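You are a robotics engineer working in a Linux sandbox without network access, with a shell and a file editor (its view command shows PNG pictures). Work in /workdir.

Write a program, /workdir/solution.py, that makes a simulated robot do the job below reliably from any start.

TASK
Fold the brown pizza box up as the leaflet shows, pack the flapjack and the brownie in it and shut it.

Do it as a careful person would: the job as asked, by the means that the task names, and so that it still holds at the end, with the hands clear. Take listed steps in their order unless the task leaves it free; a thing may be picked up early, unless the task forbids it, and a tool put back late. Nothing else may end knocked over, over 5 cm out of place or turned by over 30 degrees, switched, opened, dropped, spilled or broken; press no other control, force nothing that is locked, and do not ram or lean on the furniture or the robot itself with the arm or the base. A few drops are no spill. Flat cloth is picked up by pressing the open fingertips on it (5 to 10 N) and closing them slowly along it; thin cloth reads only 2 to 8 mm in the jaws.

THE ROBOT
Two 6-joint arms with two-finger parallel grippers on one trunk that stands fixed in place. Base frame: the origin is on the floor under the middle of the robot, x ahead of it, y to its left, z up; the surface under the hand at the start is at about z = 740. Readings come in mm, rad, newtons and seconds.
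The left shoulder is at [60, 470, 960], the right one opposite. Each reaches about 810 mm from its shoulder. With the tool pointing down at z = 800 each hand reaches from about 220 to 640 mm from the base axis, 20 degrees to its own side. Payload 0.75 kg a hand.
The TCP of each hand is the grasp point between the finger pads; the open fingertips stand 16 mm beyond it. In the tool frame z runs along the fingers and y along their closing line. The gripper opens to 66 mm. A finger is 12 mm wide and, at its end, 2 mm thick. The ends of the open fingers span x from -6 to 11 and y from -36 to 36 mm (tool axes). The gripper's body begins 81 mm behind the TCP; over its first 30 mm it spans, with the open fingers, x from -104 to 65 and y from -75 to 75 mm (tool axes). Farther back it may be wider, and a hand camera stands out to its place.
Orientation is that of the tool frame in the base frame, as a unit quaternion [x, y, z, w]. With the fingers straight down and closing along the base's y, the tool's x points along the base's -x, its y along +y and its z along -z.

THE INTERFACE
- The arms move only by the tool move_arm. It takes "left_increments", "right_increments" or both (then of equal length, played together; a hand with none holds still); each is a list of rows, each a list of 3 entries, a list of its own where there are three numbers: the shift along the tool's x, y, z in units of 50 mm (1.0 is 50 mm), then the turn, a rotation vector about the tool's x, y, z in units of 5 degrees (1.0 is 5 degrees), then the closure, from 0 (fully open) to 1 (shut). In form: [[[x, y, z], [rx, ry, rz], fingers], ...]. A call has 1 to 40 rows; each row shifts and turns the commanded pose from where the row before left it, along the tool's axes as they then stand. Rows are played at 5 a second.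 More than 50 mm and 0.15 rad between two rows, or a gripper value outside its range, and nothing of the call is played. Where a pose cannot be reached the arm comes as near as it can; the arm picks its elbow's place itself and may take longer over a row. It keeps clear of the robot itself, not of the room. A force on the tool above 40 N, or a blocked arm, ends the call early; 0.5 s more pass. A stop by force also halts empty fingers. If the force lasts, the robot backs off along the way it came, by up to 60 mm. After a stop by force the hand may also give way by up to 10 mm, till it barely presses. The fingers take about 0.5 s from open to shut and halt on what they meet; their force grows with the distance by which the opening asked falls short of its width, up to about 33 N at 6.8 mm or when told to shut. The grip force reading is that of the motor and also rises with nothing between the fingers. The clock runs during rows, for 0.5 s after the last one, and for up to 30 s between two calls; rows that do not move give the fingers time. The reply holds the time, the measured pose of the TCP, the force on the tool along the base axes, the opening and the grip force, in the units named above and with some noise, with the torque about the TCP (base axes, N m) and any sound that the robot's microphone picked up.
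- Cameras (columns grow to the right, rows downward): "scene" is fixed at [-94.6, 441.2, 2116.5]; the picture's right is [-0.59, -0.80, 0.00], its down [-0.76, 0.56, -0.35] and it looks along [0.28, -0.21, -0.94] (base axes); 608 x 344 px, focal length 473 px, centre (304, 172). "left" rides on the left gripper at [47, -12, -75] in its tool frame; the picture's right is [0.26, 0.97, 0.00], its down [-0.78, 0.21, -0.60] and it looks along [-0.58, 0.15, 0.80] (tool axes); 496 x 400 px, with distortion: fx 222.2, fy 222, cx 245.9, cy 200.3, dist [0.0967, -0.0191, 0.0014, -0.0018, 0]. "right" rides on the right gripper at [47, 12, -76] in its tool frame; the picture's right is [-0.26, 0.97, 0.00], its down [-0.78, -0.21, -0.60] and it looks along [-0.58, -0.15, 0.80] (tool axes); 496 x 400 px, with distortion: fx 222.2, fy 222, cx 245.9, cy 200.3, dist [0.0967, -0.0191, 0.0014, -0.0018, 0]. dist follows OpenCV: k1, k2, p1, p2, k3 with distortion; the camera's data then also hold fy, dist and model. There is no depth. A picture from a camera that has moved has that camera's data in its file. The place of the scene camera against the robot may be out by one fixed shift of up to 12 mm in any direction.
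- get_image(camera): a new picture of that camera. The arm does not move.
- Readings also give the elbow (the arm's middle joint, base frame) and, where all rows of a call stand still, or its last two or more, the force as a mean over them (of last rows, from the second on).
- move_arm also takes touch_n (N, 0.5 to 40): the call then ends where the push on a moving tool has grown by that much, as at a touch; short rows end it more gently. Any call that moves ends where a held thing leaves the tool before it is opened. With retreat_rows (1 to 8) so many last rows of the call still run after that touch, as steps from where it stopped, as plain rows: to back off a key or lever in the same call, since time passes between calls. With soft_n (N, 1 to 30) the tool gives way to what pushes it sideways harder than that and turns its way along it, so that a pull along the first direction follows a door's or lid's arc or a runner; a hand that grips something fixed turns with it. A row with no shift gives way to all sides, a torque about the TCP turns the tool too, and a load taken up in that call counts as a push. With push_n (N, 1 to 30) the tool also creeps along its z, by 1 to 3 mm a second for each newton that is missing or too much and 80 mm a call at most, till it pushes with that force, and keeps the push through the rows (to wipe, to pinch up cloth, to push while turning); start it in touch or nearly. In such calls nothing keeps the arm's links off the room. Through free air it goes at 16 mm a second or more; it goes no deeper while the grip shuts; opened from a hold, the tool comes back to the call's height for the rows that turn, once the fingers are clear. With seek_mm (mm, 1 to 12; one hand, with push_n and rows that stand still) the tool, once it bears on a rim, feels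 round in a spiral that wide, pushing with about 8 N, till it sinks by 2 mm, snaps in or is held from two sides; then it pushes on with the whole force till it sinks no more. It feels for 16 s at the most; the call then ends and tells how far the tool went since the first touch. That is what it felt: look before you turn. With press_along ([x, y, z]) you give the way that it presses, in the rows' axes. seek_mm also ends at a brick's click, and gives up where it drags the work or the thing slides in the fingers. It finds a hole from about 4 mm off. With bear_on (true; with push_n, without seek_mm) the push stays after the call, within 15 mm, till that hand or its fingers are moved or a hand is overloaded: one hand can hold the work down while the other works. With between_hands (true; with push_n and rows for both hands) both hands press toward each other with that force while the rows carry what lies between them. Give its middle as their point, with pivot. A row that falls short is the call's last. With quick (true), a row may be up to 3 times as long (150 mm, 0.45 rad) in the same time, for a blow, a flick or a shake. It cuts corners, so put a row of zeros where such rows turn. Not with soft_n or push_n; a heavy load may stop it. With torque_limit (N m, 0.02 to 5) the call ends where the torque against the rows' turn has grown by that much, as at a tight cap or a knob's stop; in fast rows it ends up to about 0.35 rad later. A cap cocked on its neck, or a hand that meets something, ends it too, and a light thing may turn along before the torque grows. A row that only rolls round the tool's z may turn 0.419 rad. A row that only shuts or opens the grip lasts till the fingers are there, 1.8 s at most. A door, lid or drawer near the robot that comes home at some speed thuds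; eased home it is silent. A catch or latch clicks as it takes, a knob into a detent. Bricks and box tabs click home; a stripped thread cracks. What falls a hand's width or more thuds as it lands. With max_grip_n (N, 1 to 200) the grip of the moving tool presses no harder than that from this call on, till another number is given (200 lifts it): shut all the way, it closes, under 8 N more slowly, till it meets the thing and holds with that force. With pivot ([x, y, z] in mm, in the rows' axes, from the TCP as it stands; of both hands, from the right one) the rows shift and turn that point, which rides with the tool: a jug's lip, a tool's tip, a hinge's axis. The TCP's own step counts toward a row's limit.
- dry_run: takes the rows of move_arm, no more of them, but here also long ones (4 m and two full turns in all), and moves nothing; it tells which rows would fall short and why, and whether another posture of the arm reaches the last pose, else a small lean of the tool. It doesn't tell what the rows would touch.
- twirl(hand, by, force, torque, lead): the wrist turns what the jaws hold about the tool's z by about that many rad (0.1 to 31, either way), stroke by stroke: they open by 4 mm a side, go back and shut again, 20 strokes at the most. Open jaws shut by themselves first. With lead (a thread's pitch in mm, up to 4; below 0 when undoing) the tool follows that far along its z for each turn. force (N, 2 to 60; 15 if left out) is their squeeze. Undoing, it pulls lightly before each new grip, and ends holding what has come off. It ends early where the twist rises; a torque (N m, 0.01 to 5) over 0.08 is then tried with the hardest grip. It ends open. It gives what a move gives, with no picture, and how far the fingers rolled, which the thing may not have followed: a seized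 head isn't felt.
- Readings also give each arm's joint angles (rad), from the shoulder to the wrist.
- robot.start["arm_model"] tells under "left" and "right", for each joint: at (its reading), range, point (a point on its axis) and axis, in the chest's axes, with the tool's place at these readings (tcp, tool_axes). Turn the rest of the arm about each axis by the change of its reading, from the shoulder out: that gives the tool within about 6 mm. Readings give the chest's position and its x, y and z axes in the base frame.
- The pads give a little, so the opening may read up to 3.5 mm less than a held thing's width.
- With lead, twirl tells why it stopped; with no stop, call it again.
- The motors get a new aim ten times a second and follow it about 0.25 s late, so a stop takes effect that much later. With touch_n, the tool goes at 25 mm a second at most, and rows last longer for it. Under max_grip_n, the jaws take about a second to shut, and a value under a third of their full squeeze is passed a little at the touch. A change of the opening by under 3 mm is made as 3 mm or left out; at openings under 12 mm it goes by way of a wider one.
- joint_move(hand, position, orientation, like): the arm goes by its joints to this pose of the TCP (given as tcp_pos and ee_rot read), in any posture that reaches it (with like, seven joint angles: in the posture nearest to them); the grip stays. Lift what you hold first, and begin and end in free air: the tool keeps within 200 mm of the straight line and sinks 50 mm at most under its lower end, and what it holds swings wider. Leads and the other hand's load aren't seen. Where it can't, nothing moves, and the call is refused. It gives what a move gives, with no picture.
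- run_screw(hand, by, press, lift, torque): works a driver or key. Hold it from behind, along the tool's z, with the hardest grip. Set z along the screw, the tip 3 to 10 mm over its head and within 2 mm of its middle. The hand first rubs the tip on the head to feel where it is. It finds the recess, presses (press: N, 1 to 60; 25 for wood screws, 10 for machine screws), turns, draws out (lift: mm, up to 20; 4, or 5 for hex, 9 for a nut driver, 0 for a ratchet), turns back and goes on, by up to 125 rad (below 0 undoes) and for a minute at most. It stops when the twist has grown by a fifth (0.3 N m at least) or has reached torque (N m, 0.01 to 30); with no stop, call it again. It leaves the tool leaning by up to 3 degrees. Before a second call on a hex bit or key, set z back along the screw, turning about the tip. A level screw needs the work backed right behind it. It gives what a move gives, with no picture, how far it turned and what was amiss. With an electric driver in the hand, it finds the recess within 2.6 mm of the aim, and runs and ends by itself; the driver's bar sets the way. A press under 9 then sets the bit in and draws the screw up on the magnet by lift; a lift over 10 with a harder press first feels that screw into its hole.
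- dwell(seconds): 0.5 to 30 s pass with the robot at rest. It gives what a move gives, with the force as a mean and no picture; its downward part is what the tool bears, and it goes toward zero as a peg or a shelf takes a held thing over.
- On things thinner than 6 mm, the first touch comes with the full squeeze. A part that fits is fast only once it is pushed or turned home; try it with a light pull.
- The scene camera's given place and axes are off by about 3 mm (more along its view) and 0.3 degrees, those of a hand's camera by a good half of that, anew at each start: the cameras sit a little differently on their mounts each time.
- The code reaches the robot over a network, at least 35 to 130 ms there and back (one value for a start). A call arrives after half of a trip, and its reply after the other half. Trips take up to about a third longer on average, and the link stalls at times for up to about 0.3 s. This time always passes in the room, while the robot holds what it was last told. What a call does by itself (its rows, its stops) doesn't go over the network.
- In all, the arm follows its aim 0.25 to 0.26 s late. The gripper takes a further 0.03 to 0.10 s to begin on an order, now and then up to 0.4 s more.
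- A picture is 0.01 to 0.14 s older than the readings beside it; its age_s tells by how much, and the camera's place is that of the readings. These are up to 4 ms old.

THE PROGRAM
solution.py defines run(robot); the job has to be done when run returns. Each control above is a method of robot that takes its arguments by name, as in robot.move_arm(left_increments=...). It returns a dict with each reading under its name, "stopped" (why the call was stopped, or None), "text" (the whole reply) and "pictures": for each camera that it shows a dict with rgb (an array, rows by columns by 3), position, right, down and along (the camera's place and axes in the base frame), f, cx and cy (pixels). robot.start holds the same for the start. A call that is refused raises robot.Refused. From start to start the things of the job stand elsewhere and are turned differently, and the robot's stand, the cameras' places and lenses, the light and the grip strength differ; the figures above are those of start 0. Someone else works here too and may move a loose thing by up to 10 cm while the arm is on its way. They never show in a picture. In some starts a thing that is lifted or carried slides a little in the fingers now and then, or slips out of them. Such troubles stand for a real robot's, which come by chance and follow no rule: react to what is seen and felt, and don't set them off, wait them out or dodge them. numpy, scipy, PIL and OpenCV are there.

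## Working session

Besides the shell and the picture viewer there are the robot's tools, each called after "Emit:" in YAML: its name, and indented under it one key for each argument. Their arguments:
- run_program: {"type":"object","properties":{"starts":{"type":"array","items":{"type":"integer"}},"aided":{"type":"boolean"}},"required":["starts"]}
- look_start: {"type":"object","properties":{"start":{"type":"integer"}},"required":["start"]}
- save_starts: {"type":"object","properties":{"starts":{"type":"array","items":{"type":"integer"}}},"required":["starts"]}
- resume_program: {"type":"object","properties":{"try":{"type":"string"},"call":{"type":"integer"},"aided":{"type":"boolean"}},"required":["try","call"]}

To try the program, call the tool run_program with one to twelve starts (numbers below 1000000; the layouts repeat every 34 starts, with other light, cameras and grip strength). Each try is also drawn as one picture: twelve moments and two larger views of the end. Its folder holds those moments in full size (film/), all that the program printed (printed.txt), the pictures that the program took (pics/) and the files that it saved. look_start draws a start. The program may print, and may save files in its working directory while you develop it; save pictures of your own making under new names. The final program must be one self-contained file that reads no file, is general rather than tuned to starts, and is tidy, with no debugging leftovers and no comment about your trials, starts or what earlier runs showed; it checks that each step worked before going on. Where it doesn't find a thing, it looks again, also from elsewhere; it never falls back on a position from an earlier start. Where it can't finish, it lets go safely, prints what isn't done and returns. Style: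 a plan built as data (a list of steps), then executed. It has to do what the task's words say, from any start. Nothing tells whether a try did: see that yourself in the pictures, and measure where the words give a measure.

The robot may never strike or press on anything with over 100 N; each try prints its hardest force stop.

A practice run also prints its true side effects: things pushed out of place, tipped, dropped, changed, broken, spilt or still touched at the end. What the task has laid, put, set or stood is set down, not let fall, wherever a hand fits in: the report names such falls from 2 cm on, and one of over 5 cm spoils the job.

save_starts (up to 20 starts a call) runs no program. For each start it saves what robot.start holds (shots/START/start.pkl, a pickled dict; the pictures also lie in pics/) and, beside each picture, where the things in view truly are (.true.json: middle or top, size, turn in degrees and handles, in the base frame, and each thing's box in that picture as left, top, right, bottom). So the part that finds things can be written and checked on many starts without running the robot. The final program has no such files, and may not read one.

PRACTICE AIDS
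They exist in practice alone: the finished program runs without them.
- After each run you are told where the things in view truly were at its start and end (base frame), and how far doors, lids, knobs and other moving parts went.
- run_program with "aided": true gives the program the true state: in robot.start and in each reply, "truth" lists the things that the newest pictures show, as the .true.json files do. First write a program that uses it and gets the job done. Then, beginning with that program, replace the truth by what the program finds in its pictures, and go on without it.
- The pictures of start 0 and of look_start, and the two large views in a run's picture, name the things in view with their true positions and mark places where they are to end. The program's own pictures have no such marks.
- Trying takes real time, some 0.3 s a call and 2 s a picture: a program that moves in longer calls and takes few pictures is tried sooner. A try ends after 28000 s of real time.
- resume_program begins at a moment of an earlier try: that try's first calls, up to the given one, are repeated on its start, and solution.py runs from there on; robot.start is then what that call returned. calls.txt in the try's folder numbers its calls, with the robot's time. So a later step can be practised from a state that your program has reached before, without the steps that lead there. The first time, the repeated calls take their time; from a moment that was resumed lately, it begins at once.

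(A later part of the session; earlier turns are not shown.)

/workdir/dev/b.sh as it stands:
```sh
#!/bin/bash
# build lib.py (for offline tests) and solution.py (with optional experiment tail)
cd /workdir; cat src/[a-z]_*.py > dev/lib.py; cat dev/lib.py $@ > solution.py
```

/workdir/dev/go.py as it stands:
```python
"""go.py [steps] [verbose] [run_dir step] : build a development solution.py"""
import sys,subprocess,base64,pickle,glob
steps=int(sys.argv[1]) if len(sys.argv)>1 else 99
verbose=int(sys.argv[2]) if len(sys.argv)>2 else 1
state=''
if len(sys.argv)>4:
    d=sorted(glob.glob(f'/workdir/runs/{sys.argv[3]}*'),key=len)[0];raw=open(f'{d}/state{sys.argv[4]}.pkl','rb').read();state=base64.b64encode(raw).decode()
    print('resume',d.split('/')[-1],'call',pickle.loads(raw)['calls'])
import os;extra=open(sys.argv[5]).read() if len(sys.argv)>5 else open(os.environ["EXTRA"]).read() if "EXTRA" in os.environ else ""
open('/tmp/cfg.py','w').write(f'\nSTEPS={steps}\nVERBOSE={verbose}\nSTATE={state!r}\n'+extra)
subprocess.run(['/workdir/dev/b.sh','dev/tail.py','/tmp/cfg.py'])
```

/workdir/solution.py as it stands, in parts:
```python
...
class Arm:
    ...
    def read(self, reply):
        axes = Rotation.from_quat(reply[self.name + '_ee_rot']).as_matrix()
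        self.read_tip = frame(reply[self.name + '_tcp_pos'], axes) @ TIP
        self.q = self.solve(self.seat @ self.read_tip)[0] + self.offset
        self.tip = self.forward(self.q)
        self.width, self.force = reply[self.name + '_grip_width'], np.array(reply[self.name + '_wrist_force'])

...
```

View /workdir/runs/116_start184/film.png

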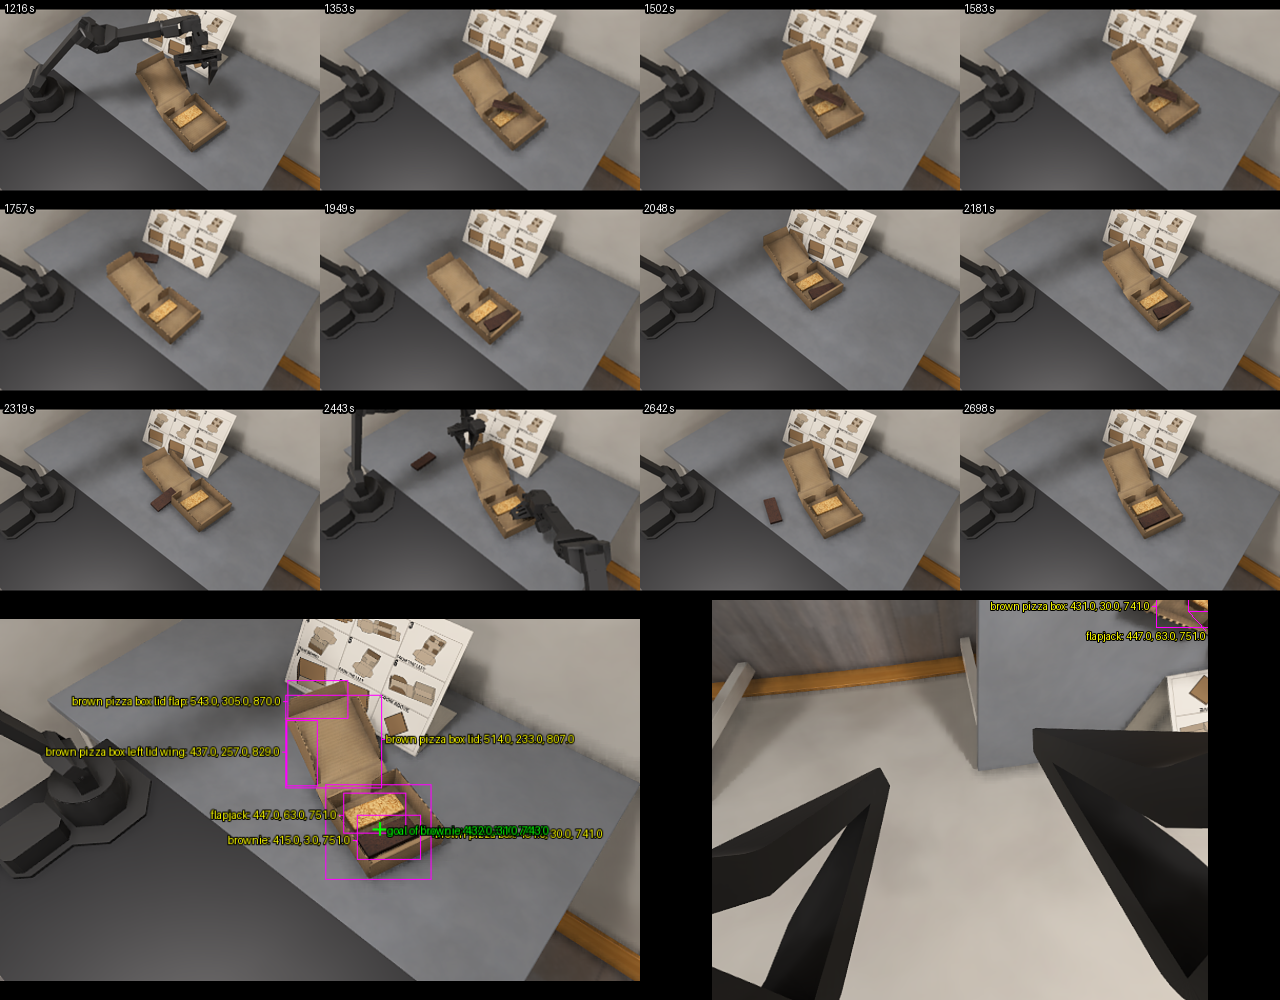

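```bash
cd /workdir && python3 dev/go.py 99 1 >/dev/null 2>&1; cp solution.py /tmp/mocksrc.py; dev/b.sh; md5sum solution.py; wc -l solution.py; awk 'length>120' solution.py | head; cat dev/mockall.sh; (time SRC=/tmp/mocksrc.py timeout 400 dev/mockall.sh 15 20) 2>&1 | tail -5; cat /tmp/mockall.txt | cut -c1-250
```

```text
1c854d5373e230eaaf3f3230ca158db1  solution.py
2665 solution.py
#!/bin/bash
# mockall.sh layouts... : two at a time, results in /tmp/mockall.txt
cd /workdir; : > /tmp/mockall.txt
printf '%s\n' "$@" | OMP_NUM_THREADS=1 OPENBLAS_NUM_THREADS=1 xargs -P2 -n1 sh -c './py dev/mock.py $0 >> /tmp/mockall.txt 2>&1'

real	1m49.332s
user	2m59.915s
sys	0m0.854s
15 done mem 152 cpu 73 robot 1264s calls 427 slide 9 park 2 nudge 2 TROUBLE 0
20 done mem 159 cpu 109 robot 1014s calls 368 slide 4 park 1 nudge 1 TROUBLE 0
```

```bash
cd /workdir && cp solution.py dev/solution_117.py && rm -rf /tmp/src_117 && cp -r src /tmp/src_117 && ./py -c "
import ast,builtins
src=open('solution.py').read(); t=ast.parse(src)
defs={n.name for n in ast.walk(t) if isinstance(n,(ast.FunctionDef,ast.ClassDef))}
import re
for d in sorted(defs):
    if len(re.findall(r'\b'+d+r'\b',src))<2: print('unused',d)
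for n in t.body:
    if isinstance(n,ast.Assign):
        for x in ast.walk(n.targets[0]):
            if isinstance(x,ast.Name) and len(re.findall(r'\b'+x.id+r'\b',src))<2: print('unused const',x.id)
"; grep -nE "truth|open\(|pickle|log\(" solution.py | head; head -30 solution.py; md5sum solution.py
```

```text
unused run
548:        logs = np.log(cv2.GaussianBlur(self.rgb, (0, 0), 1) + 4)
585:    def in_the_open(self, points):
609:        pixels[~self.in_the_open(points)] = -9
640:    shows = (abs(facing) > .12 * norm(along, axis=1)) & view.in_the_open(world(shape.rim, 0))
"""Fold the pizza box as its leaflet shows, pack the two bars in it and shut it.

Lengths are in mm, angles in degrees, forces in N. Poses are 4 x 4 matrices.
"""
import itertools
import re
from contextlib import suppress
from copy import copy
from dataclasses import dataclass, replace

import cv2
import numpy as np
from scipy import ndimage, optimize
from scipy.sparse import coo_matrix
from scipy.sparse.csgraph import dijkstra
from scipy.spatial import cKDTree
from scipy.spatial.distance import cdist
from scipy.spatial.transform import Rotation

TABLE = 740.0                          # height of the table top
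PLATE_FRONT, PLATE_TOP, PLATE_END = 175.0, 850.0, 675.0      # the robot's mounting plate, with some room round it


class Trouble(Exception):
    """A step did not work."""


# ---------------------------------------------------------------- geometry

inv = np.linalg.inv
1c854d5373e230eaaf3f3230ca158db1  solution.py
```

Emit:
run_program:
  starts: [185,186,187,188,189,190,191,192,193,194,195,196]
  aided: false

```text
start 185: the program ran to its end; ended at 1810 s after 651 calls; force stops 0; side effects: none; picture: runs/117_start185/film.png
truly, at the start (base frame, mm): brown pizza box middle [369.0, 173.0, 741.0], turned 46.0 degrees; flapjack middle [570.0, -89.0, 748.0], turned -129.0 degrees; brown pizza box inside top [368.0, 175.0, 743.0], turned 46.0 degrees; brownie middle [635.0, 138.0, 748.0], turned -120.0 degrees; leaflet middle [497.0, 470.0, 873.0], turned -41.0 degrees; brown pizza box right back ear middle [364.0, 338.0, 741.0], turned to 0.0 degrees (shut 90.0, open 0.0); brown pizza box right side middle [449.0, 256.0, 741.0], turned to -0.0 degrees (shut 90.0, open 0.0); brown pizza box left front ear middle [374.0, 9.0, 741.0], turned to -0.0 degrees (shut 90.0, open 0.0); brown pizza box back wall middle [283.0, 257.0, 741.0], turned to -0.0 degrees (shut 90.0, open 0.0); brown pizza box right lid wing middle [270.0, 414.0, 741.0], turned to 0.0 degrees (shut 90.0, open 0.0); brown pizza box left side middle [289.0, 91.0, 741.0], turned to 0.0 degrees (shut 90.0, open 0.0); brown pizza box lid middle [200.0, 337.0, 741.0], turned to 0.0 degrees (shut 90.0, open 0.0); brown pizza box wall top middle [479.0, 68.0, 741.0], turned to -0.0 degrees (shut 90.0, open 0.0); brown pizza box front wall middle [456.0, 90.0, 741.0],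 turned to -0.0 degrees (shut 90.0, open 0.0); brown pizza box inner wall middle [501.0, 46.0, 741.0], turned to -0.0 degrees (shut 90.0, open 0.0); brown pizza box right front ear middle [534.0, 175.0, 741.0], turned to -0.0 degrees (shut 90.0, open 0.0)
truly, at the end (base frame, mm): leaflet middle [497.0, 470.0, 873.0], turned -41.0 degrees
truly, parts that move: brown pizza box right back ear turns from 90 (shut) to 0 (open) degrees: 0 at the start, -67.8 to 149.7 on the way, 89.6 at the end; brown pizza box right side turns from 90 (shut) to 0 (open) degrees: -0 at the start, -0 to 157.8 on the way, 89.9 at the end; brown pizza box left front ear turns from 90 (shut) to 0 (open) degrees: -0 at the start, -35.4 to 152 on the way, 89.6 at the end; brown pizza box back wall turns from 90 (shut) to 0 (open) degrees: -0 at the start, -0.8 to 90.4 on the way, 89.1 at the end; brown pizza box right lid wing turns from 90 (shut) to 0 (open) degrees: 0 at the start, 0 to 159.3 on the way, 94.3 at the end; brown pizza box left side turns from 90 (shut) to 0 (open) degrees: 0 at the start, 0 to 148.7 on the way, 89.5 at the end; brown pizza box lid turns from 90 (shut) to 0 (open) degrees: 0 at the start, -1.1 to 93.1 on the way, 93.1 at the end; brown pizza box wall top turns from 90 (shut) to 0 (open) degrees: -0 at the start, -0.1 to 97.9 on the way, 80.6 at the end
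pack the brownie: stopped in row 5 (left hand): the held thing left the tool; the commanded pose is now the measured one
pack the brownie: stopped in row 5 (left hand): the held thing left the tool; the commanded pose is now the measured one
pack the brownie: a thing is not where it was
The box is folded, packed and shut.

start 186: the program ran to its end; ended at 1406 s after 499 calls; force stops 0; side effects: none; picture: runs/117_start186/film.png
truly, at the start (base frame, mm): brown pizza box middle [420.0, 143.0, 741.0], turned -3.0 degrees; flapjack middle [329.0, -165.0, 748.0], turned -96.0 degrees; brown pizza box inside top [420.0, 145.0, 743.0], turned -3.0 degrees; brownie middle [503.0, -155.0, 748.0], turned -126.0 degrees; brown pizza box inner wall middle [410.0, -40.0, 741.0], turned to -0.0 degrees (shut 90.0, open 0.0); brown pizza box wall top middle [412.0, -9.0, 741.0], turned to -0.0 degrees (shut 90.0, open 0.0); brown pizza box front wall middle [413.0, 23.0, 741.0], turned to -0.0 degrees (shut 90.0, open 0.0); brown pizza box left front ear middle [299.0, 32.0, 741.0], turned to -0.0 degrees (shut 90.0, open 0.0); brown pizza box right front ear middle [528.0, 20.0, 741.0], turned to -0.0 degrees (shut 90.0, open 0.0); brown pizza box left side middle [305.0, 150.0, 741.0], turned to 0.0 degrees (shut 90.0, open 0.0); brown pizza box left back ear middle [311.0, 267.0, 741.0], turned to 0.0 degrees (shut 90.0, open 0.0); brown pizza box back wall middle [426.0, 264.0, 741.0], turned to -0.0 degrees (shut 90.0, open 0.0); brown pizza box left lid wing middle [328.0, 387.0, 741.0], turned to 0.0 degrees (shut 90.0, open 0.0); brown pizza box right side middle [535.0, 137.0, 741.0], turned to -0.0 degrees (shut 90.0, open 0.0);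 brown pizza box lid middle [432.0, 378.0, 741.0], turned to 0.0 degrees (shut 90.0, open 0.0); brown pizza box right back ear middle [541.0, 255.0, 741.0], turned to 0.0 degrees (shut 90.0, open 0.0)
truly, at the end (base frame, mm): 
truly, parts that move: brown pizza box inner wall turns from 90 (shut) to 0 (open) degrees: -0 at the start, -0 to 100 on the way, 96.5 at the end; brown pizza box wall top turns from 90 (shut) to 0 (open) degrees: -0 at the start, -0 to 98 on the way, 82.8 at the end; brown pizza box front wall turns from 90 (shut) to 0 (open) degrees: -0 at the start, -0.9 to 90.5 on the way, 89.6 at the end; brown pizza box left front ear turns from 90 (shut) to 0 (open) degrees: -0 at the start, -52.7 to 150.2 on the way, 89.6 at the end; brown pizza box right front ear turns from 90 (shut) to 0 (open) degrees: -0 at the start, -73.2 to 149.8 on the way, 89.6 at the end; brown pizza box left side turns from 90 (shut) to 0 (open) degrees: 0 at the start, 0 to 153.2 on the way, 90.1 at the end; brown pizza box left back ear turns from 90 (shut) to 0 (open) degrees: 0 at the start, -52.7 to 148.7 on the way, 89.5 at the end; brown pizza box back wall turns from 90 (shut) to 0 (open) degrees: -0 at the start, -0.9 to 90.4 on the way, 88 at the end
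The box is folded, packed and shut.

start 187: the program ran to its end; ended at 1266 s after 440 calls; force stops 0; side effects: none; picture: runs/117_start187/film.png
truly, at the start (base frame, mm): brown pizza box middle [424.0, 237.0, 741.0], turned -2.0 degrees; flapjack middle [250.0, -48.0, 748.0], turned -3.0 degrees; brown pizza box inside top [424.0, 238.0, 743.0], turned -2.0 degrees; brownie middle [527.0, -109.0, 748.0], turned 0.0 degrees; brown pizza box left side middle [309.0, 240.0, 741.0], turned to 0.0 degrees (shut 90.0, open 0.0); brown pizza box left back ear middle [313.0, 358.0, 741.0], turned to 0.0 degrees (shut 90.0, open 0.0); brown pizza box back wall middle [428.0, 357.0, 741.0], turned to -0.0 degrees (shut 90.0, open 0.0); brown pizza box left front ear middle [305.0, 123.0, 741.0], turned to -0.0 degrees (shut 90.0, open 0.0); brown pizza box front wall middle [420.0, 116.0, 741.0], turned to -0.0 degrees (shut 90.0, open 0.0); brown pizza box inner wall middle [418.0, 53.0, 741.0], turned to -0.0 degrees (shut 90.0, open 0.0); brown pizza box wall top middle [419.0, 84.0, 741.0], turned to -0.0 degrees (shut 90.0, open 0.0); brown pizza box left lid wing middle [328.0, 479.0, 741.0], turned to 0.0 degrees (shut 90.0, open 0.0); brown pizza box right side middle [539.0, 233.0, 741.0], turned to -0.0 degrees (shut 90.0, open 0.0); brown pizza box lid middle [432.0, 472.0, 741.0], turned to 0.0 degrees (shut 90.0, open 0.0); brown pizza box right back ear middle [543.0, 350.0, 741.0], turned to 0.0 degrees (shut 90.0, open 0.0); brown pizza box right lid wing middle [536.0, 472.0, 741.0], turned to 0.0 degrees (shut 90.0, open 0.0)
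truly, at the end (base frame, mm): 
truly, parts that move: brown pizza box left side turns from 90 (shut) to 0 (open) degrees: 0 at the start, 0 to 151.6 on the way, 89.8 at the end; brown pizza box left back ear turns from 90 (shut) to 0 (open) degrees: 0 at the start, -47 to 150.6 on the way, 89.5 at the end; brown pizza box back wall turns from 90 (shut) to 0 (open) degrees: -0 at the start, -0.9 to 90.4 on the way, 87.9 at the end; brown pizza box left front ear turns from 90 (shut) to 0 (open) degrees: -0 at the start, -47 to 147 on the way, 89.6 at the end; brown pizza box front wall turns from 90 (shut) to 0 (open) degrees: -0 at the start, -1.1 to 90.5 on the way, 89.6 at the end; brown pizza box inner wall turns from 90 (shut) to 0 (open) degrees: -0 at the start, -0 to 99.1 on the way, 98.1 at the end; brown pizza box wall top turns from 90 (shut) to 0 (open) degrees: -0 at the start, -0.2 to 98.2 on the way, 81.1 at the end; brown pizza box left lid wing turns from 90 (shut) to 0 (open) degrees: 0 at the start, 0 to 158 on the way, 93.6 at the end
The box is folded, packed and shut.

start 188: the program ran to its end; ended at 1283 s after 476 calls; force stops 0; side effects: none; picture: runs/117_start188/film.png
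truly, at the start (base frame, mm): brown pizza box middle [378.0, 222.0, 741.0], turned 19.0 degrees; flapjack middle [313.0, -178.0, 748.0], turned 60.0 degrees; brown pizza box inside top [377.0, 224.0, 743.0], turned 19.0 degrees; brownie middle [447.0, -33.0, 748.0], turned 126.0 degrees; brown pizza box right back ear middle [448.0, 370.0, 741.0], turned to 0.0 degrees (shut 90.0, open 0.0); brown pizza box back wall middle [338.0, 336.0, 741.0], turned to -0.0 degrees (shut 90.0, open 0.0); brown pizza box right side middle [486.0, 259.0, 741.0], turned to -0.0 degrees (shut 90.0, open 0.0); brown pizza box right lid wing middle [399.0, 482.0, 741.0], turned to 0.0 degrees (shut 90.0, open 0.0); brown pizza box lid middle [301.0, 444.0, 741.0], turned to 0.0 degrees (shut 90.0, open 0.0); leaflet middle [670.0, 307.0, 873.0], turned -90.0 degrees; brown pizza box left back ear middle [231.0, 296.0, 741.0], turned to 0.0 degrees (shut 90.0, open 0.0); brown pizza box left side middle [269.0, 184.0, 741.0], turned to 0.0 degrees (shut 90.0, open 0.0); brown pizza box left lid wing middle [201.0, 414.0, 741.0], turned to 0.0 degrees (shut 90.0, open 0.0); brown pizza box right front ear middle [525.0, 148.0, 741.0], turned to -0.0 degrees (shut 90.0, open 0.0); brown pizza box front wall middle [417.0, 108.0, 741.0], turned to -0.0 degrees (shut 90.0, open 0.0); brown pizza box lid flap middle [265.0, 549.0, 741.0], turned to 0.0 degrees (shut 90.0, open 0.0)
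truly, at the end (base frame, mm): 
truly, parts that move: brown pizza box right back ear turns from 90 (shut) to 0 (open) degrees: 0 at the start, -72.7 to 149.4 on the way, 89.5 at the end; brown pizza box back wall turns from 90 (shut) to 0 (open) degrees: -0 at the start, -0.7 to 90.4 on the way, 87.9 at the end; brown pizza box right side turns from 90 (shut) to 0 (open) degrees: -0 at the start, -0 to 159.3 on the way, 90 at the end; brown pizza box right lid wing turns from 90 (shut) to 0 (open) degrees: 0 at the start, 0 to 160.5 on the way, 95 at the end; brown pizza box lid turns from 90 (shut) to 0 (open) degrees: 0 at the start, -1.3 to 94.2 on the way, 94.2 at the end; brown pizza box left back ear turns from 90 (shut) to 0 (open) degrees: 0 at the start, -53.4 to 149.1 on the way, 89.5 at the end; brown pizza box left side turns from 90 (shut) to 0 (open) degrees: 0 at the start, 0 to 153.4 on the way, 90.5 at the end; brown pizza box left lid wing turns from 90 (shut) to 0 (open) degrees: 0 at the start, 0 to 155.4 on the way, 91.8 at the end
The box is folded, packed and shut.

start 189: the program ran to its end; ended at 1234 s after 448 calls; force stops 0; side effects: none; picture: runs/117_start189/film.png
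truly, at the start (base frame, mm): brown pizza box middle [298.0, 163.0, 741.0], turned 27.0 degrees; flapjack middle [318.0, -128.0, 748.0], turned 136.0 degrees; brown pizza box inside top [297.0, 164.0, 743.0], turned 27.0 degrees; brownie middle [525.0, -103.0, 748.0], turned -87.0 degrees; brown pizza box right side middle [400.0, 216.0, 741.0], turned to -0.0 degrees (shut 90.0, open 0.0); brown pizza box inner wall middle [383.0, 0.0, 741.0], turned to -0.0 degrees (shut 90.0, open 0.0); brown pizza box right back ear middle [346.0, 320.0, 741.0], turned to 0.0 degrees (shut 90.0, open 0.0); brown pizza box left front ear middle [250.0, 5.0, 741.0], turned to -0.0 degrees (shut 90.0, open 0.0); brown pizza box wall top middle [368.0, 27.0, 741.0], turned to -0.0 degrees (shut 90.0, open 0.0); brown pizza box back wall middle [243.0, 269.0, 741.0], turned to -0.0 degrees (shut 90.0, open 0.0); brown pizza box right front ear middle [454.0, 111.0, 741.0], turned to -0.0 degrees (shut 90.0, open 0.0); brown pizza box front wall middle [353.0, 56.0, 741.0], turned to -0.0 degrees (shut 90.0, open 0.0); brown pizza box left side middle [196.0, 109.0, 741.0], turned to 0.0 degrees (shut 90.0, open 0.0); leaflet middle [665.0, 211.0, 873.0], turned -90.0 degrees; brown pizza box right lid wing middle [281.0, 423.0, 741.0], turned to 0.0 degrees (shut 90.0, open 0.0); brown pizza box lid middle [190.0, 371.0, 741.0], turned to -0.0 degrees (shut 90.0, open 0.0)
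truly, at the end (base frame, mm): 
truly, parts that move: brown pizza box right side turns from 90 (shut) to 0 (open) degrees: -0 at the start, -0 to 158.7 on the way, 90.9 at the end; brown pizza box inner wall turns from 90 (shut) to 0 (open) degrees: -0 at the start, -0 to 100.2 on the way, 97.6 at the end; brown pizza box right back ear turns from 90 (shut) to 0 (open) degrees: 0 at the start, -70.9 to 150 on the way, 89.5 at the end; brown pizza box left front ear turns from 90 (shut) to 0 (open) degrees: -0 at the start, -56 to 150.6 on the way, 89.6 at the end; brown pizza box wall top turns from 90 (shut) to 0 (open) degrees: -0 at the start, -0.3 to 98.4 on the way, 81.6 at the end; brown pizza box back wall turns from 90 (shut) to 0 (open) degrees: -0 at the start, -0.9 to 90.4 on the way, 87.9 at the end; brown pizza box right front ear turns from 90 (shut) to 0 (open) degrees: -0 at the start, -71 to 148.9 on the way, 89.6 at the end; brown pizza box front wall turns from 90 (shut) to 0 (open) degrees: -0 at the start, -2.1 to 90.5 on the way, 89.6 at the end
The box is folded, packed and shut.

start 190: the program ran to its end; ended at 1208 s after 428 calls; force stops 0; side effects: none; picture: runs/117_start190/film.png
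truly, at the start (base frame, mm): brown pizza box middle [366.0, 70.0, 741.0], turned 1.0 degrees; flapjack middle [230.0, -237.0, 748.0], turned 90.0 degrees; brown pizza box inside top [366.0, 72.0, 743.0], turned 1.0 degrees; brownie middle [457.0, -251.0, 748.0], turned 156.0 degrees; brown pizza box left side middle [251.0, 68.0, 741.0], turned to 0.0 degrees (shut 90.0, open 0.0); brown pizza box front wall middle [369.0, -50.0, 741.0], turned to -0.0 degrees (shut 90.0, open 0.0); brown pizza box back wall middle [363.0, 191.0, 741.0], turned to -0.0 degrees (shut 90.0, open 0.0); brown pizza box right side middle [481.0, 73.0, 741.0], turned to -0.0 degrees (shut 90.0, open 0.0); brown pizza box left front ear middle [254.0, -50.0, 741.0], turned to -0.0 degrees (shut 90.0, open 0.0); brown pizza box wall top middle [369.0, -82.0, 741.0], turned to -0.0 degrees (shut 90.0, open 0.0); brown pizza box left back ear middle [248.0, 185.0, 741.0], turned to 0.0 degrees (shut 90.0, open 0.0); brown pizza box inner wall middle [370.0, -113.0, 741.0], turned to -0.0 degrees (shut 90.0, open 0.0); brown pizza box right front ear middle [484.0, -45.0, 741.0], turned to -0.0 degrees (shut 90.0, open 0.0); brown pizza box right back ear middle [478.0, 191.0, 741.0], turned to 0.0 degrees (shut 90.0, open 0.0); brown pizza box lid middle [360.0, 306.0, 741.0], turned to 0.0 degrees (shut 90.0, open 0.0); brown pizza box left lid wing middle [256.0, 307.0, 741.0], turned to 0.0 degrees (shut 90.0, open 0.0)
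truly, at the end (base frame, mm): 
truly, parts that move: brown pizza box left side turns from 90 (shut) to 0 (open) degrees: 0 at the start, 0 to 154.7 on the way, 90.6 at the end; brown pizza box front wall turns from 90 (shut) to 0 (open) degrees: -0 at the start, -0.8 to 90.5 on the way, 89.6 at the end; brown pizza box back wall turns from 90 (shut) to 0 (open) degrees: -0 at the start, -2.6 to 90.4 on the way, 87.9 at the end; brown pizza box right side turns from 90 (shut) to 0 (open) degrees: -0 at the start, -0 to 159.6 on the way, 91 at the end; brown pizza box left front ear turns from 90 (shut) to 0 (open) degrees: -0 at the start, -58.1 to 151.1 on the way, 89.6 at the end; brown pizza box wall top turns from 90 (shut) to 0 (open) degrees: -0 at the start, -0.2 to 98.1 on the way, 82.3 at the end; brown pizza box left back ear turns from 90 (shut) to 0 (open) degrees: 0 at the start, -58 to 150.5 on the way, 89.5 at the end; brown pizza box inner wall turns from 90 (shut) to 0 (open) degrees: -0 at the start, -0 to 100.2 on the way, 96.9 at the end
The box is folded, packed and shut.

start 191: the program ran to its end; ended at 1379 s after 484 calls; force stops 0; side effects: none; picture: runs/117_start191/film.png
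truly, at the start (base frame, mm): brown pizza box middle [331.0, 264.0, 741.0], turned 29.0 degrees; flapjack middle [534.0, -30.0, 748.0], turned -161.0 degrees; brown pizza box inside top [330.0, 266.0, 743.0], turned 29.0 degrees; brownie middle [665.0, 211.0, 748.0], turned 167.0 degrees; leaflet middle [507.0, 527.0, 873.0], turned -44.0 degrees; brown pizza box right back ear middle [375.0, 423.0, 741.0], turned to 0.0 degrees (shut 90.0, open 0.0); brown pizza box back wall middle [273.0, 369.0, 741.0], turned to -0.0 degrees (shut 90.0, open 0.0); brown pizza box right lid wing middle [307.0, 524.0, 741.0], turned to 0.0 degrees (shut 90.0, open 0.0); brown pizza box lid middle [217.0, 470.0, 741.0], turned to 0.0 degrees (shut 90.0, open 0.0); brown pizza box right side middle [432.0, 320.0, 741.0], turned to -0.0 degrees (shut 90.0, open 0.0); brown pizza box left back ear middle [174.0, 311.0, 741.0], turned to 0.0 degrees (shut 90.0, open 0.0); brown pizza box left side middle [230.0, 208.0, 741.0], turned to 0.0 degrees (shut 90.0, open 0.0); brown pizza box lid flap middle [164.0, 567.0, 741.0], turned to 0.0 degrees (shut 90.0, open 0.0); brown pizza box right front ear middle [489.0, 217.0, 741.0], turned to -0.0 degrees (shut 90.0, open 0.0); brown pizza box front wall middle [389.0, 159.0, 741.0], turned to -0.0 degrees (shut 90.0, open 0.0); brown pizza box wall top middle [405.0, 131.0, 741.0], turned to -0.0 degrees (shut 90.0, open 0.0)
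truly, at the end (base frame, mm): leaflet middle [507.0, 527.0, 873.0], turned -44.0 degrees
truly, parts that move: brown pizza box right back ear turns from 90 (shut) to 0 (open) degrees: 0 at the start, -71.5 to 149.7 on the way, 89.5 at the end; brown pizza box back wall turns from 90 (shut) to 0 (open) degrees: -0 at the start, -1.1 to 90.4 on the way, 87.9 at the end; brown pizza box right lid wing turns from 90 (shut) to 0 (open) degrees: 0 at the start, 0 to 159.6 on the way, 94.2 at the end; brown pizza box lid turns from 90 (shut) to 0 (open) degrees: 0 at the start, -1 to 94.3 on the way, 94.2 at the end; brown pizza box right side turns from 90 (shut) to 0 (open) degrees: -0 at the start, -0 to 158.9 on the way, 89.7 at the end; brown pizza box left back ear turns from 90 (shut) to 0 (open) degrees: 0 at the start, -52.8 to 151 on the way, 89.5 at the end; brown pizza box left side turns from 90 (shut) to 0 (open) degrees: 0 at the start, 0 to 153.2 on the way, 90.1 at the end; brown pizza box lid flap turns from 90 (shut) to 0 (open) degrees: 0 at the start, 0 to 111.5 on the way, 85.6 at the end
fold up the flap: right hand out of reach, approached as far as the arm can: row 8 (row 8: the arm would meet the other arm; short by 13.0 mm and 0.017 rad)
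The box is folded, packed and shut.

start 192: the program ran to its end; ended at 1301 s after 476 calls; force stops 0; side effects: none; picture: runs/117_start192/film.png
truly, at the start (base frame, mm): brown pizza box middle [312.0, 10.0, 741.0], turned 31.0 degrees; flapjack middle [221.0, -338.0, 748.0], turned 59.0 degrees; brown pizza box inside top [311.0, 11.0, 743.0], turned 31.0 degrees; brownie middle [404.0, -273.0, 748.0], turned 59.0 degrees; brown pizza box left side middle [213.0, -50.0, 741.0], turned to 0.0 degrees (shut 90.0, open 0.0); brown pizza box front wall middle [374.0, -93.0, 741.0], turned to -0.0 degrees (shut 90.0, open 0.0); brown pizza box left front ear middle [274.0, -150.0, 741.0], turned to -0.0 degrees (shut 90.0, open 0.0); brown pizza box back wall middle [249.0, 113.0, 741.0], turned to -0.0 degrees (shut 90.0, open 0.0); brown pizza box wall top middle [391.0, -120.0, 741.0], turned to -0.0 degrees (shut 90.0, open 0.0); brown pizza box right side middle [410.0, 70.0, 741.0], turned to -0.0 degrees (shut 90.0, open 0.0); brown pizza box inner wall middle [407.0, -147.0, 741.0], turned to -0.0 degrees (shut 90.0, open 0.0); brown pizza box right front ear middle [471.0, -31.0, 741.0], turned to -0.0 degrees (shut 90.0, open 0.0); brown pizza box right back ear middle [349.0, 170.0, 741.0], turned to 0.0 degrees (shut 90.0, open 0.0); brown pizza box lid middle [190.0, 211.0, 741.0], turned to -0.0 degrees (shut 90.0, open 0.0); brown pizza box right lid wing middle [277.0, 268.0, 741.0], turned to 0.0 degrees (shut 90.0, open 0.0); leaflet middle [670.0, 80.0, 873.0], turned -89.0 degrees
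truly, at the end (base frame, mm): 
truly, parts that move: brown pizza box left side turns from 90 (shut) to 0 (open) degrees: 0 at the start, 0 to 152.3 on the way, 90 at the end; brown pizza box front wall turns from 90 (shut) to 0 (open) degrees: -0 at the start, -0.4 to 90.5 on the way, 89.6 at the end; brown pizza box left front ear turns from 90 (shut) to 0 (open) degrees: -0 at the start, -49.7 to 150.7 on the way, 89.6 at the end; brown pizza box back wall turns from 90 (shut) to 0 (open) degrees: -0 at the start, -1.5 to 90.4 on the way, 87.9 at the end; brown pizza box wall top turns from 90 (shut) to 0 (open) degrees: -0 at the start, -0.2 to 98.2 on the way, 82.1 at the end; brown pizza box right side turns from 90 (shut) to 0 (open) degrees: -0 at the start, -0 to 156.8 on the way, 91 at the end; brown pizza box inner wall turns from 90 (shut) to 0 (open) degrees: -0 at the start, -0 to 100.4 on the way, 97.1 at the end; brown pizza box right front ear turns from 90 (shut) to 0 (open) degrees: -0 at the start, -64.6 to 150.4 on the way, 89.6 at the end
pack the flapjack: right hand out of reach, approached as far as the arm can: row 14 (row 14: the arm would meet the robot's body; short by 12.0 mm and 0.035 rad)
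pack the flapjack: a thing is not where it was
The box is folded, packed and shut.

start 193: the program ran to its end; ended at 1469 s after 527 calls; force stops 0; side effects: none; picture: runs/117_start193/film.png
truly, at the start (base frame, mm): brown pizza box middle [363.0, 223.0, 741.0], turned 73.0 degrees; flapjack middle [430.0, -41.0, 748.0], turned 67.0 degrees; brown pizza box inside top [361.0, 223.0, 743.0], turned 73.0 degrees; brownie middle [568.0, -34.0, 748.0], turned 169.0 degrees; leaflet middle [474.0, 523.0, 873.0], turned -46.0 degrees; brown pizza box right side middle [396.0, 333.0, 741.0], turned to -0.0 degrees (shut 90.0, open 0.0); brown pizza box right back ear middle [284.0, 367.0, 741.0], turned to 0.0 degrees (shut 90.0, open 0.0); brown pizza box right front ear middle [509.0, 299.0, 741.0], turned to -0.0 degrees (shut 90.0, open 0.0); brown pizza box back wall middle [248.0, 258.0, 741.0], turned to -0.0 degrees (shut 90.0, open 0.0); brown pizza box front wall middle [478.0, 188.0, 741.0], turned to -0.0 degrees (shut 90.0, open 0.0); brown pizza box left side middle [329.0, 113.0, 741.0], turned to 0.0 degrees (shut 90.0, open 0.0); brown pizza box wall top middle [508.0, 178.0, 741.0], turned to -0.0 degrees (shut 90.0, open 0.0); brown pizza box right lid wing middle [165.0, 392.0, 741.0], turned to 0.0 degrees (shut 90.0, open 0.0); brown pizza box left front ear middle [442.0, 78.0, 741.0], turned to -0.0 degrees (shut 90.0, open 0.0); brown pizza box left back ear middle [217.0, 147.0, 741.0], turned to 0.0 degrees (shut 90.0, open 0.0); brown pizza box inner wall middle [539.0, 169.0, 741.0], turned to -0.0 degrees (shut 90.0, open 0.0)
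truly, at the end (base frame, mm): leaflet middle [474.0, 523.0, 873.0], turned -46.0 degrees
truly, parts that move: brown pizza box right side turns from 90 (shut) to 0 (open) degrees: -0 at the start, -0 to 157.4 on the way, 90.1 at the end; brown pizza box right back ear turns from 90 (shut) to 0 (open) degrees: 0 at the start, -66.5 to 150.1 on the way, 89.5 at the end; brown pizza box right front ear turns from 90 (shut) to 0 (open) degrees: -0 at the start, -66.5 to 150.5 on the way, 89.6 at the end; brown pizza box back wall turns from 90 (shut) to 0 (open) degrees: -0 at the start, -1.1 to 90.4 on the way, 87.9 at the end; brown pizza box front wall turns from 90 (shut) to 0 (open) degrees: -0 at the start, -1.7 to 90.5 on the way, 89.6 at the end; brown pizza box left side turns from 90 (shut) to 0 (open) degrees: 0 at the start, 0 to 153.1 on the way, 90.7 at the end; brown pizza box wall top turns from 90 (shut) to 0 (open) degrees: -0 at the start, -0.2 to 98.2 on the way, 80.5 at the end; brown pizza box right lid wing turns from 90 (shut) to 0 (open) degrees: 0 at the start, 0 to 157.8 on the way, 93.3 at the end
The box is folded, packed and shut.

start 194: the program ran to its end; ended at 1170 s after 412 calls; force stops 0; side effects: none; picture: runs/117_start194/film.png
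truly, at the start (base frame, mm): brown pizza box middle [468.0, 274.0, 741.0], turned 10.0 degrees; flapjack middle [387.0, -24.0, 748.0], turned 71.0 degrees; brown pizza box inside top [468.0, 276.0, 743.0], turned 10.0 degrees; brownie middle [613.0, -176.0, 748.0], turned 118.0 degrees; brown pizza box left side middle [355.0, 254.0, 741.0], turned to 0.0 degrees (shut 90.0, open 0.0); brown pizza box left back ear middle [334.0, 369.0, 741.0], turned to 0.0 degrees (shut 90.0, open 0.0); brown pizza box back wall middle [447.0, 393.0, 741.0], turned to -0.0 degrees (shut 90.0, open 0.0); brown pizza box left front ear middle [376.0, 138.0, 741.0], turned to -0.0 degrees (shut 90.0, open 0.0); brown pizza box front wall middle [490.0, 156.0, 741.0], turned to -0.0 degrees (shut 90.0, open 0.0); brown pizza box wall top middle [496.0, 124.0, 741.0], turned to -0.0 degrees (shut 90.0, open 0.0); brown pizza box left lid wing middle [323.0, 490.0, 741.0], turned to 0.0 degrees (shut 90.0, open 0.0); brown pizza box right side middle [582.0, 295.0, 741.0], turned to -0.0 degrees (shut 90.0, open 0.0); brown pizza box lid middle [426.0, 506.0, 741.0], turned to 0.0 degrees (shut 90.0, open 0.0); brown pizza box right back ear middle [561.0, 410.0, 741.0], turned to 0.0 degrees (shut 90.0, open 0.0); brown pizza box inner wall middle [501.0, 94.0, 741.0], turned to -0.0 degrees (shut 90.0, open 0.0); brown pizza box right front ear middle [603.0, 179.0, 741.0], turned to -0.0 degrees (shut 90.0, open 0.0)
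truly, at the end (base frame, mm): 
truly, parts that move: brown pizza box left side turns from 90 (shut) to 0 (open) degrees: 0 at the start, 0 to 156.9 on the way, 90.9 at the end; brown pizza box left back ear turns from 90 (shut) to 0 (open) degrees: 0 at the start, -65 to 149.6 on the way, 89.5 at the end; brown pizza box back wall turns from 90 (shut) to 0 (open) degrees: -0 at the start, -1.2 to 90.4 on the way, 87.9 at the end; brown pizza box left front ear turns from 90 (shut) to 0 (open) degrees: -0 at the start, -65 to 151.1 on the way, 89.6 at the end; brown pizza box front wall turns from 90 (shut) to 0 (open) degrees: -0 at the start, -0.2 to 90.5 on the way, 89.6 at the end; brown pizza box wall top turns from 90 (shut) to 0 (open) degrees: -0 at the start, -0.3 to 98.4 on the way, 82.5 at the end; brown pizza box left lid wing turns from 90 (shut) to 0 (open) degrees: 0 at the start, 0 to 156.1 on the way, 92.3 at the end; brown pizza box right side turns from 90 (shut) to 0 (open) degrees: -0 at the start, -0 to 159.7 on the way, 91.1 at the end
The box is folded, packed and shut.

start 195: the program ran to its end; ended at 1425 s after 512 calls; force stops 0; side effects: none; picture: runs/117_start195/film.png
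truly, at the start (base frame, mm): brown pizza box middle [335.0, 250.0, 741.0], turned 66.0 degrees; flapjack middle [546.0, -65.0, 748.0], turned 53.0 degrees; brown pizza box inside top [333.0, 251.0, 743.0], turned 66.0 degrees; brownie middle [598.0, 102.0, 748.0], turned -139.0 degrees; brown pizza box left front ear middle [395.0, 97.0, 741.0], turned to -0.0 degrees (shut 90.0, open 0.0); brown pizza box right side middle [382.0, 355.0, 741.0], turned to -0.0 degrees (shut 90.0, open 0.0); brown pizza box left side middle [288.0, 145.0, 741.0], turned to 0.0 degrees (shut 90.0, open 0.0); brown pizza box right back ear middle [274.0, 403.0, 741.0], turned to 0.0 degrees (shut 90.0, open 0.0); brown pizza box back wall middle [225.0, 299.0, 741.0], turned to -0.0 degrees (shut 90.0, open 0.0); leaflet middle [482.0, 567.0, 873.0], turned -46.0 degrees; brown pizza box right front ear middle [489.0, 307.0, 741.0], turned to -0.0 degrees (shut 90.0, open 0.0); brown pizza box left back ear middle [181.0, 193.0, 741.0], turned to 0.0 degrees (shut 90.0, open 0.0); brown pizza box right lid wing middle [159.0, 443.0, 741.0], turned to 0.0 degrees (shut 90.0, open 0.0); brown pizza box front wall middle [445.0, 201.0, 741.0], turned to -0.0 degrees (shut 90.0, open 0.0); brown pizza box lid middle [120.0, 346.0, 741.0], turned to 0.0 degrees (shut 90.0, open 0.0); brown pizza box wall top middle [474.0, 188.0, 741.0], turned to -0.0 degrees (shut 90.0, open 0.0)
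truly, at the end (base frame, mm): leaflet middle [482.0, 567.0, 873.0], turned -46.0 degrees
truly, parts that move: brown pizza box left front ear turns from 90 (shut) to 0 (open) degrees: -0 at the start, -50.1 to 153.3 on the way, 89.6 at the end; brown pizza box right side turns from 90 (shut) to 0 (open) degrees: -0 at the start, -0 to 156.6 on the way, 90.3 at the end; brown pizza box left side turns from 90 (shut) to 0 (open) degrees: 0 at the start, 0 to 152.4 on the way, 90.4 at the end; brown pizza box right back ear turns from 90 (shut) to 0 (open) degrees: 0 at the start, -64.2 to 150.7 on the way, 89.5 at the end; brown pizza box back wall turns from 90 (shut) to 0 (open) degrees: -0 at the start, -1.1 to 90.4 on the way, 87.9 at the end; brown pizza box right front ear turns from 90 (shut) to 0 (open) degrees: -0 at the start, -64.2 to 149.3 on the way, 89.6 at the end; brown pizza box left back ear turns from 90 (shut) to 0 (open) degrees: 0 at the start, -50.1 to 151.5 on the way, 89.5 at the end; brown pizza box right lid wing turns from 90 (shut) to 0 (open) degrees: 0 at the start, 0 to 159.4 on the way, 94.1 at the end
The box is folded, packed and shut.

start 196: the program ran to its end; ended at 1173 s after 432 calls; force stops 0; side effects: none; picture: runs/117_start196/film.png
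truly, at the start (base frame, mm): brown pizza box middle [444.0, 67.0, 741.0], turned 8.0 degrees; flapjack middle [314.0, -159.0, 748.0], turned 150.0 degrees; brown pizza box inside top [444.0, 69.0, 743.0], turned 8.0 degrees; brownie middle [439.0, -249.0, 748.0], turned -54.0 degrees; brown pizza box left back ear middle [313.0, 166.0, 741.0], turned to 0.0 degrees (shut 90.0, open 0.0); brown pizza box left side middle [330.0, 50.0, 741.0], turned to 0.0 degrees (shut 90.0, open 0.0); brown pizza box back wall middle [427.0, 186.0, 741.0], turned to -0.0 degrees (shut 90.0, open 0.0); brown pizza box left front ear middle [348.0, -66.0, 741.0], turned to -0.0 degrees (shut 90.0, open 0.0); brown pizza box left lid wing middle [306.0, 288.0, 741.0], turned to 0.0 degrees (shut 90.0, open 0.0); brown pizza box lid middle [410.0, 300.0, 741.0], turned to 0.0 degrees (shut 90.0, open 0.0); brown pizza box front wall middle [462.0, -52.0, 741.0], turned to -0.0 degrees (shut 90.0, open 0.0); brown pizza box right back ear middle [541.0, 200.0, 741.0], turned to 0.0 degrees (shut 90.0, open 0.0); brown pizza box right side middle [558.0, 84.0, 741.0], turned to -0.0 degrees (shut 90.0, open 0.0); brown pizza box wall top middle [467.0, -84.0, 741.0], turned to -0.0 degrees (shut 90.0, open 0.0); brown pizza box inner wall middle [471.0, -115.0, 741.0], turned to -0.0 degrees (shut 90.0, open 0.0); brown pizza box right lid wing middle [512.0, 319.0, 741.0], turned to 0.0 degrees (shut 90.0, open 0.0)
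truly, at the end (base frame, mm): 
truly, parts that move: brown pizza box left back ear turns from 90 (shut) to 0 (open) degrees: 0 at the start, -52.2 to 150.9 on the way, 89.5 at the end; brown pizza box left side turns from 90 (shut) to 0 (open) degrees: 0 at the start, 0 to 153.1 on the way, 91.3 at the end; brown pizza box back wall turns from 90 (shut) to 0 (open) degrees: -0 at the start, -0.7 to 90.4 on the way, 87.9 at the end; brown pizza box left front ear turns from 90 (shut) to 0 (open) degrees: -0 at the start, -52.3 to 153 on the way, 89.6 at the end; brown pizza box left lid wing turns from 90 (shut) to 0 (open) degrees: 0 at the start, 0 to 161.2 on the way, 95.3 at the end; brown pizza box lid turns from 90 (shut) to 0 (open) degrees: 0 at the start, -1.3 to 94.3 on the way, 94.2 at the end; brown pizza box front wall turns from 90 (shut) to 0 (open) degrees: -0 at the start, -3.2 to 90.5 on the way, 89.5 at the end; brown pizza box right back ear turns from 90 (shut) to 0 (open) degrees: 0 at the start, -73.8 to 149.6 on the way, 89.5 at the end
The box is folded, packed and shut.
```

```bash
cd /workdir && md5sum solution.py dev/solution_117.py && cat dev/ends.py && python3 dev/ends.py 117; for d in runs/117_start*; do echo "== $d"; cut -c1-200 $d/printed.txt; done; ls runs/117_start185 runs/117_start185/film
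```

```text
1c854d5373e230eaaf3f3230ca158db1  solution.py
1c854d5373e230eaaf3f3230ca158db1  dev/solution_117.py
"""ends.py RUN: for each start, the picture with both bars packed and the last two pictures"""
import sys,glob,cv2,numpy as np,json
run=sys.argv[1];rows=[]
def score(im):
    "brownie-dark pixels and flapjack-bright pixels in the middle"
    c=im[60:300,110:390].astype(int);b,g,r=c[...,0],c[...,1],c[...,2]
    return ((r>1.25*g)&(r<110)&(r>30)).sum()
for d in sorted(glob.glob(f'/workdir/runs/{run}_start*'),key=lambda s:int(s.split('start')[-1])):
    fs=sorted([f for f in glob.glob(d+'/pics/*.png') if 'scene' not in f],key=lambda f:int(f.split('/')[-1].split('_')[0]))
    ims=[cv2.imread(f) for f in fs[-11:]]
    high=[k for k,f in enumerate(fs[-11:-3]) if json.load(open(f[:-4]+'.json'))['position'][2]>1020]
    k=max(high or [0],key=lambda k:score(ims[k])*(1+k*.1))
    t=[cv2.resize(im[20:340,68:428],(216,192),interpolation=cv2.INTER_AREA) for im in (ims[k],ims[-2],ims[-1])]
    cv2.putText(t[0],d.split('start')[-1],(4,16),0,.55,(0,255,255),2);rows.append(np.hstack(t))
if len(rows)%2: rows.append(rows[0]*0)
cv2.imwrite('/tmp/m.png',np.vstack([np.hstack(rows[k:k+2]) for k in range(0,len(rows),2)]))
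== runs/117_start185
pack the brownie: stopped in row 5 (left hand): the held thing left the tool; the commanded pose is now the measured one
pack the brownie: stopped in row 5 (left hand): the held thing left the tool; the commanded pose is now the measured one
pack the brownie: a thing is not where it was
The box is folded, packed and shut.
== runs/117_start186
The box is folded, packed and shut.
== runs/117_start187
The box is folded, packed and shut.
== runs/117_start188
The box is folded, packed and shut.
== runs/117_start189
The box is folded, packed and shut.
== runs/117_start190
The box is folded, packed and shut.
== runs/117_start191
fold up the flap: right hand out of reach, approached as far as the arm can: row 8 (row 8: the arm would meet the other arm; short by 13.0 mm and 0.017 rad)
The box is folded, packed and shut.
== runs/117_start192
pack the flapjack: right hand out of reach, approached as far as the arm can: row 14 (row 14: the arm would meet the robot's body; short by 12.0 mm and 0.035 rad)
pack the flapjack: a thing is not where it was
The box is folded, packed and shut.
== runs/117_start193
The box is folded, packed and shut.
== runs/117_start194
The box is folded, packed and shut.
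== runs/117_start195
The box is folded, packed and shut.
== runs/117_start196
The box is folded, packed and shut.
runs/117_start185:
calls.txt
film
film.png
pics
printed.txt
solution.py

runs/117_start185/film:
00_0s.png
01_80s.png
02_150s.png
03_241s.png
04_381s.png
05_535s.png
06_827s.png
07_1081s.png
08_1295s.png
09_1387s.png
10_1577s.png
11_1810s.png
```

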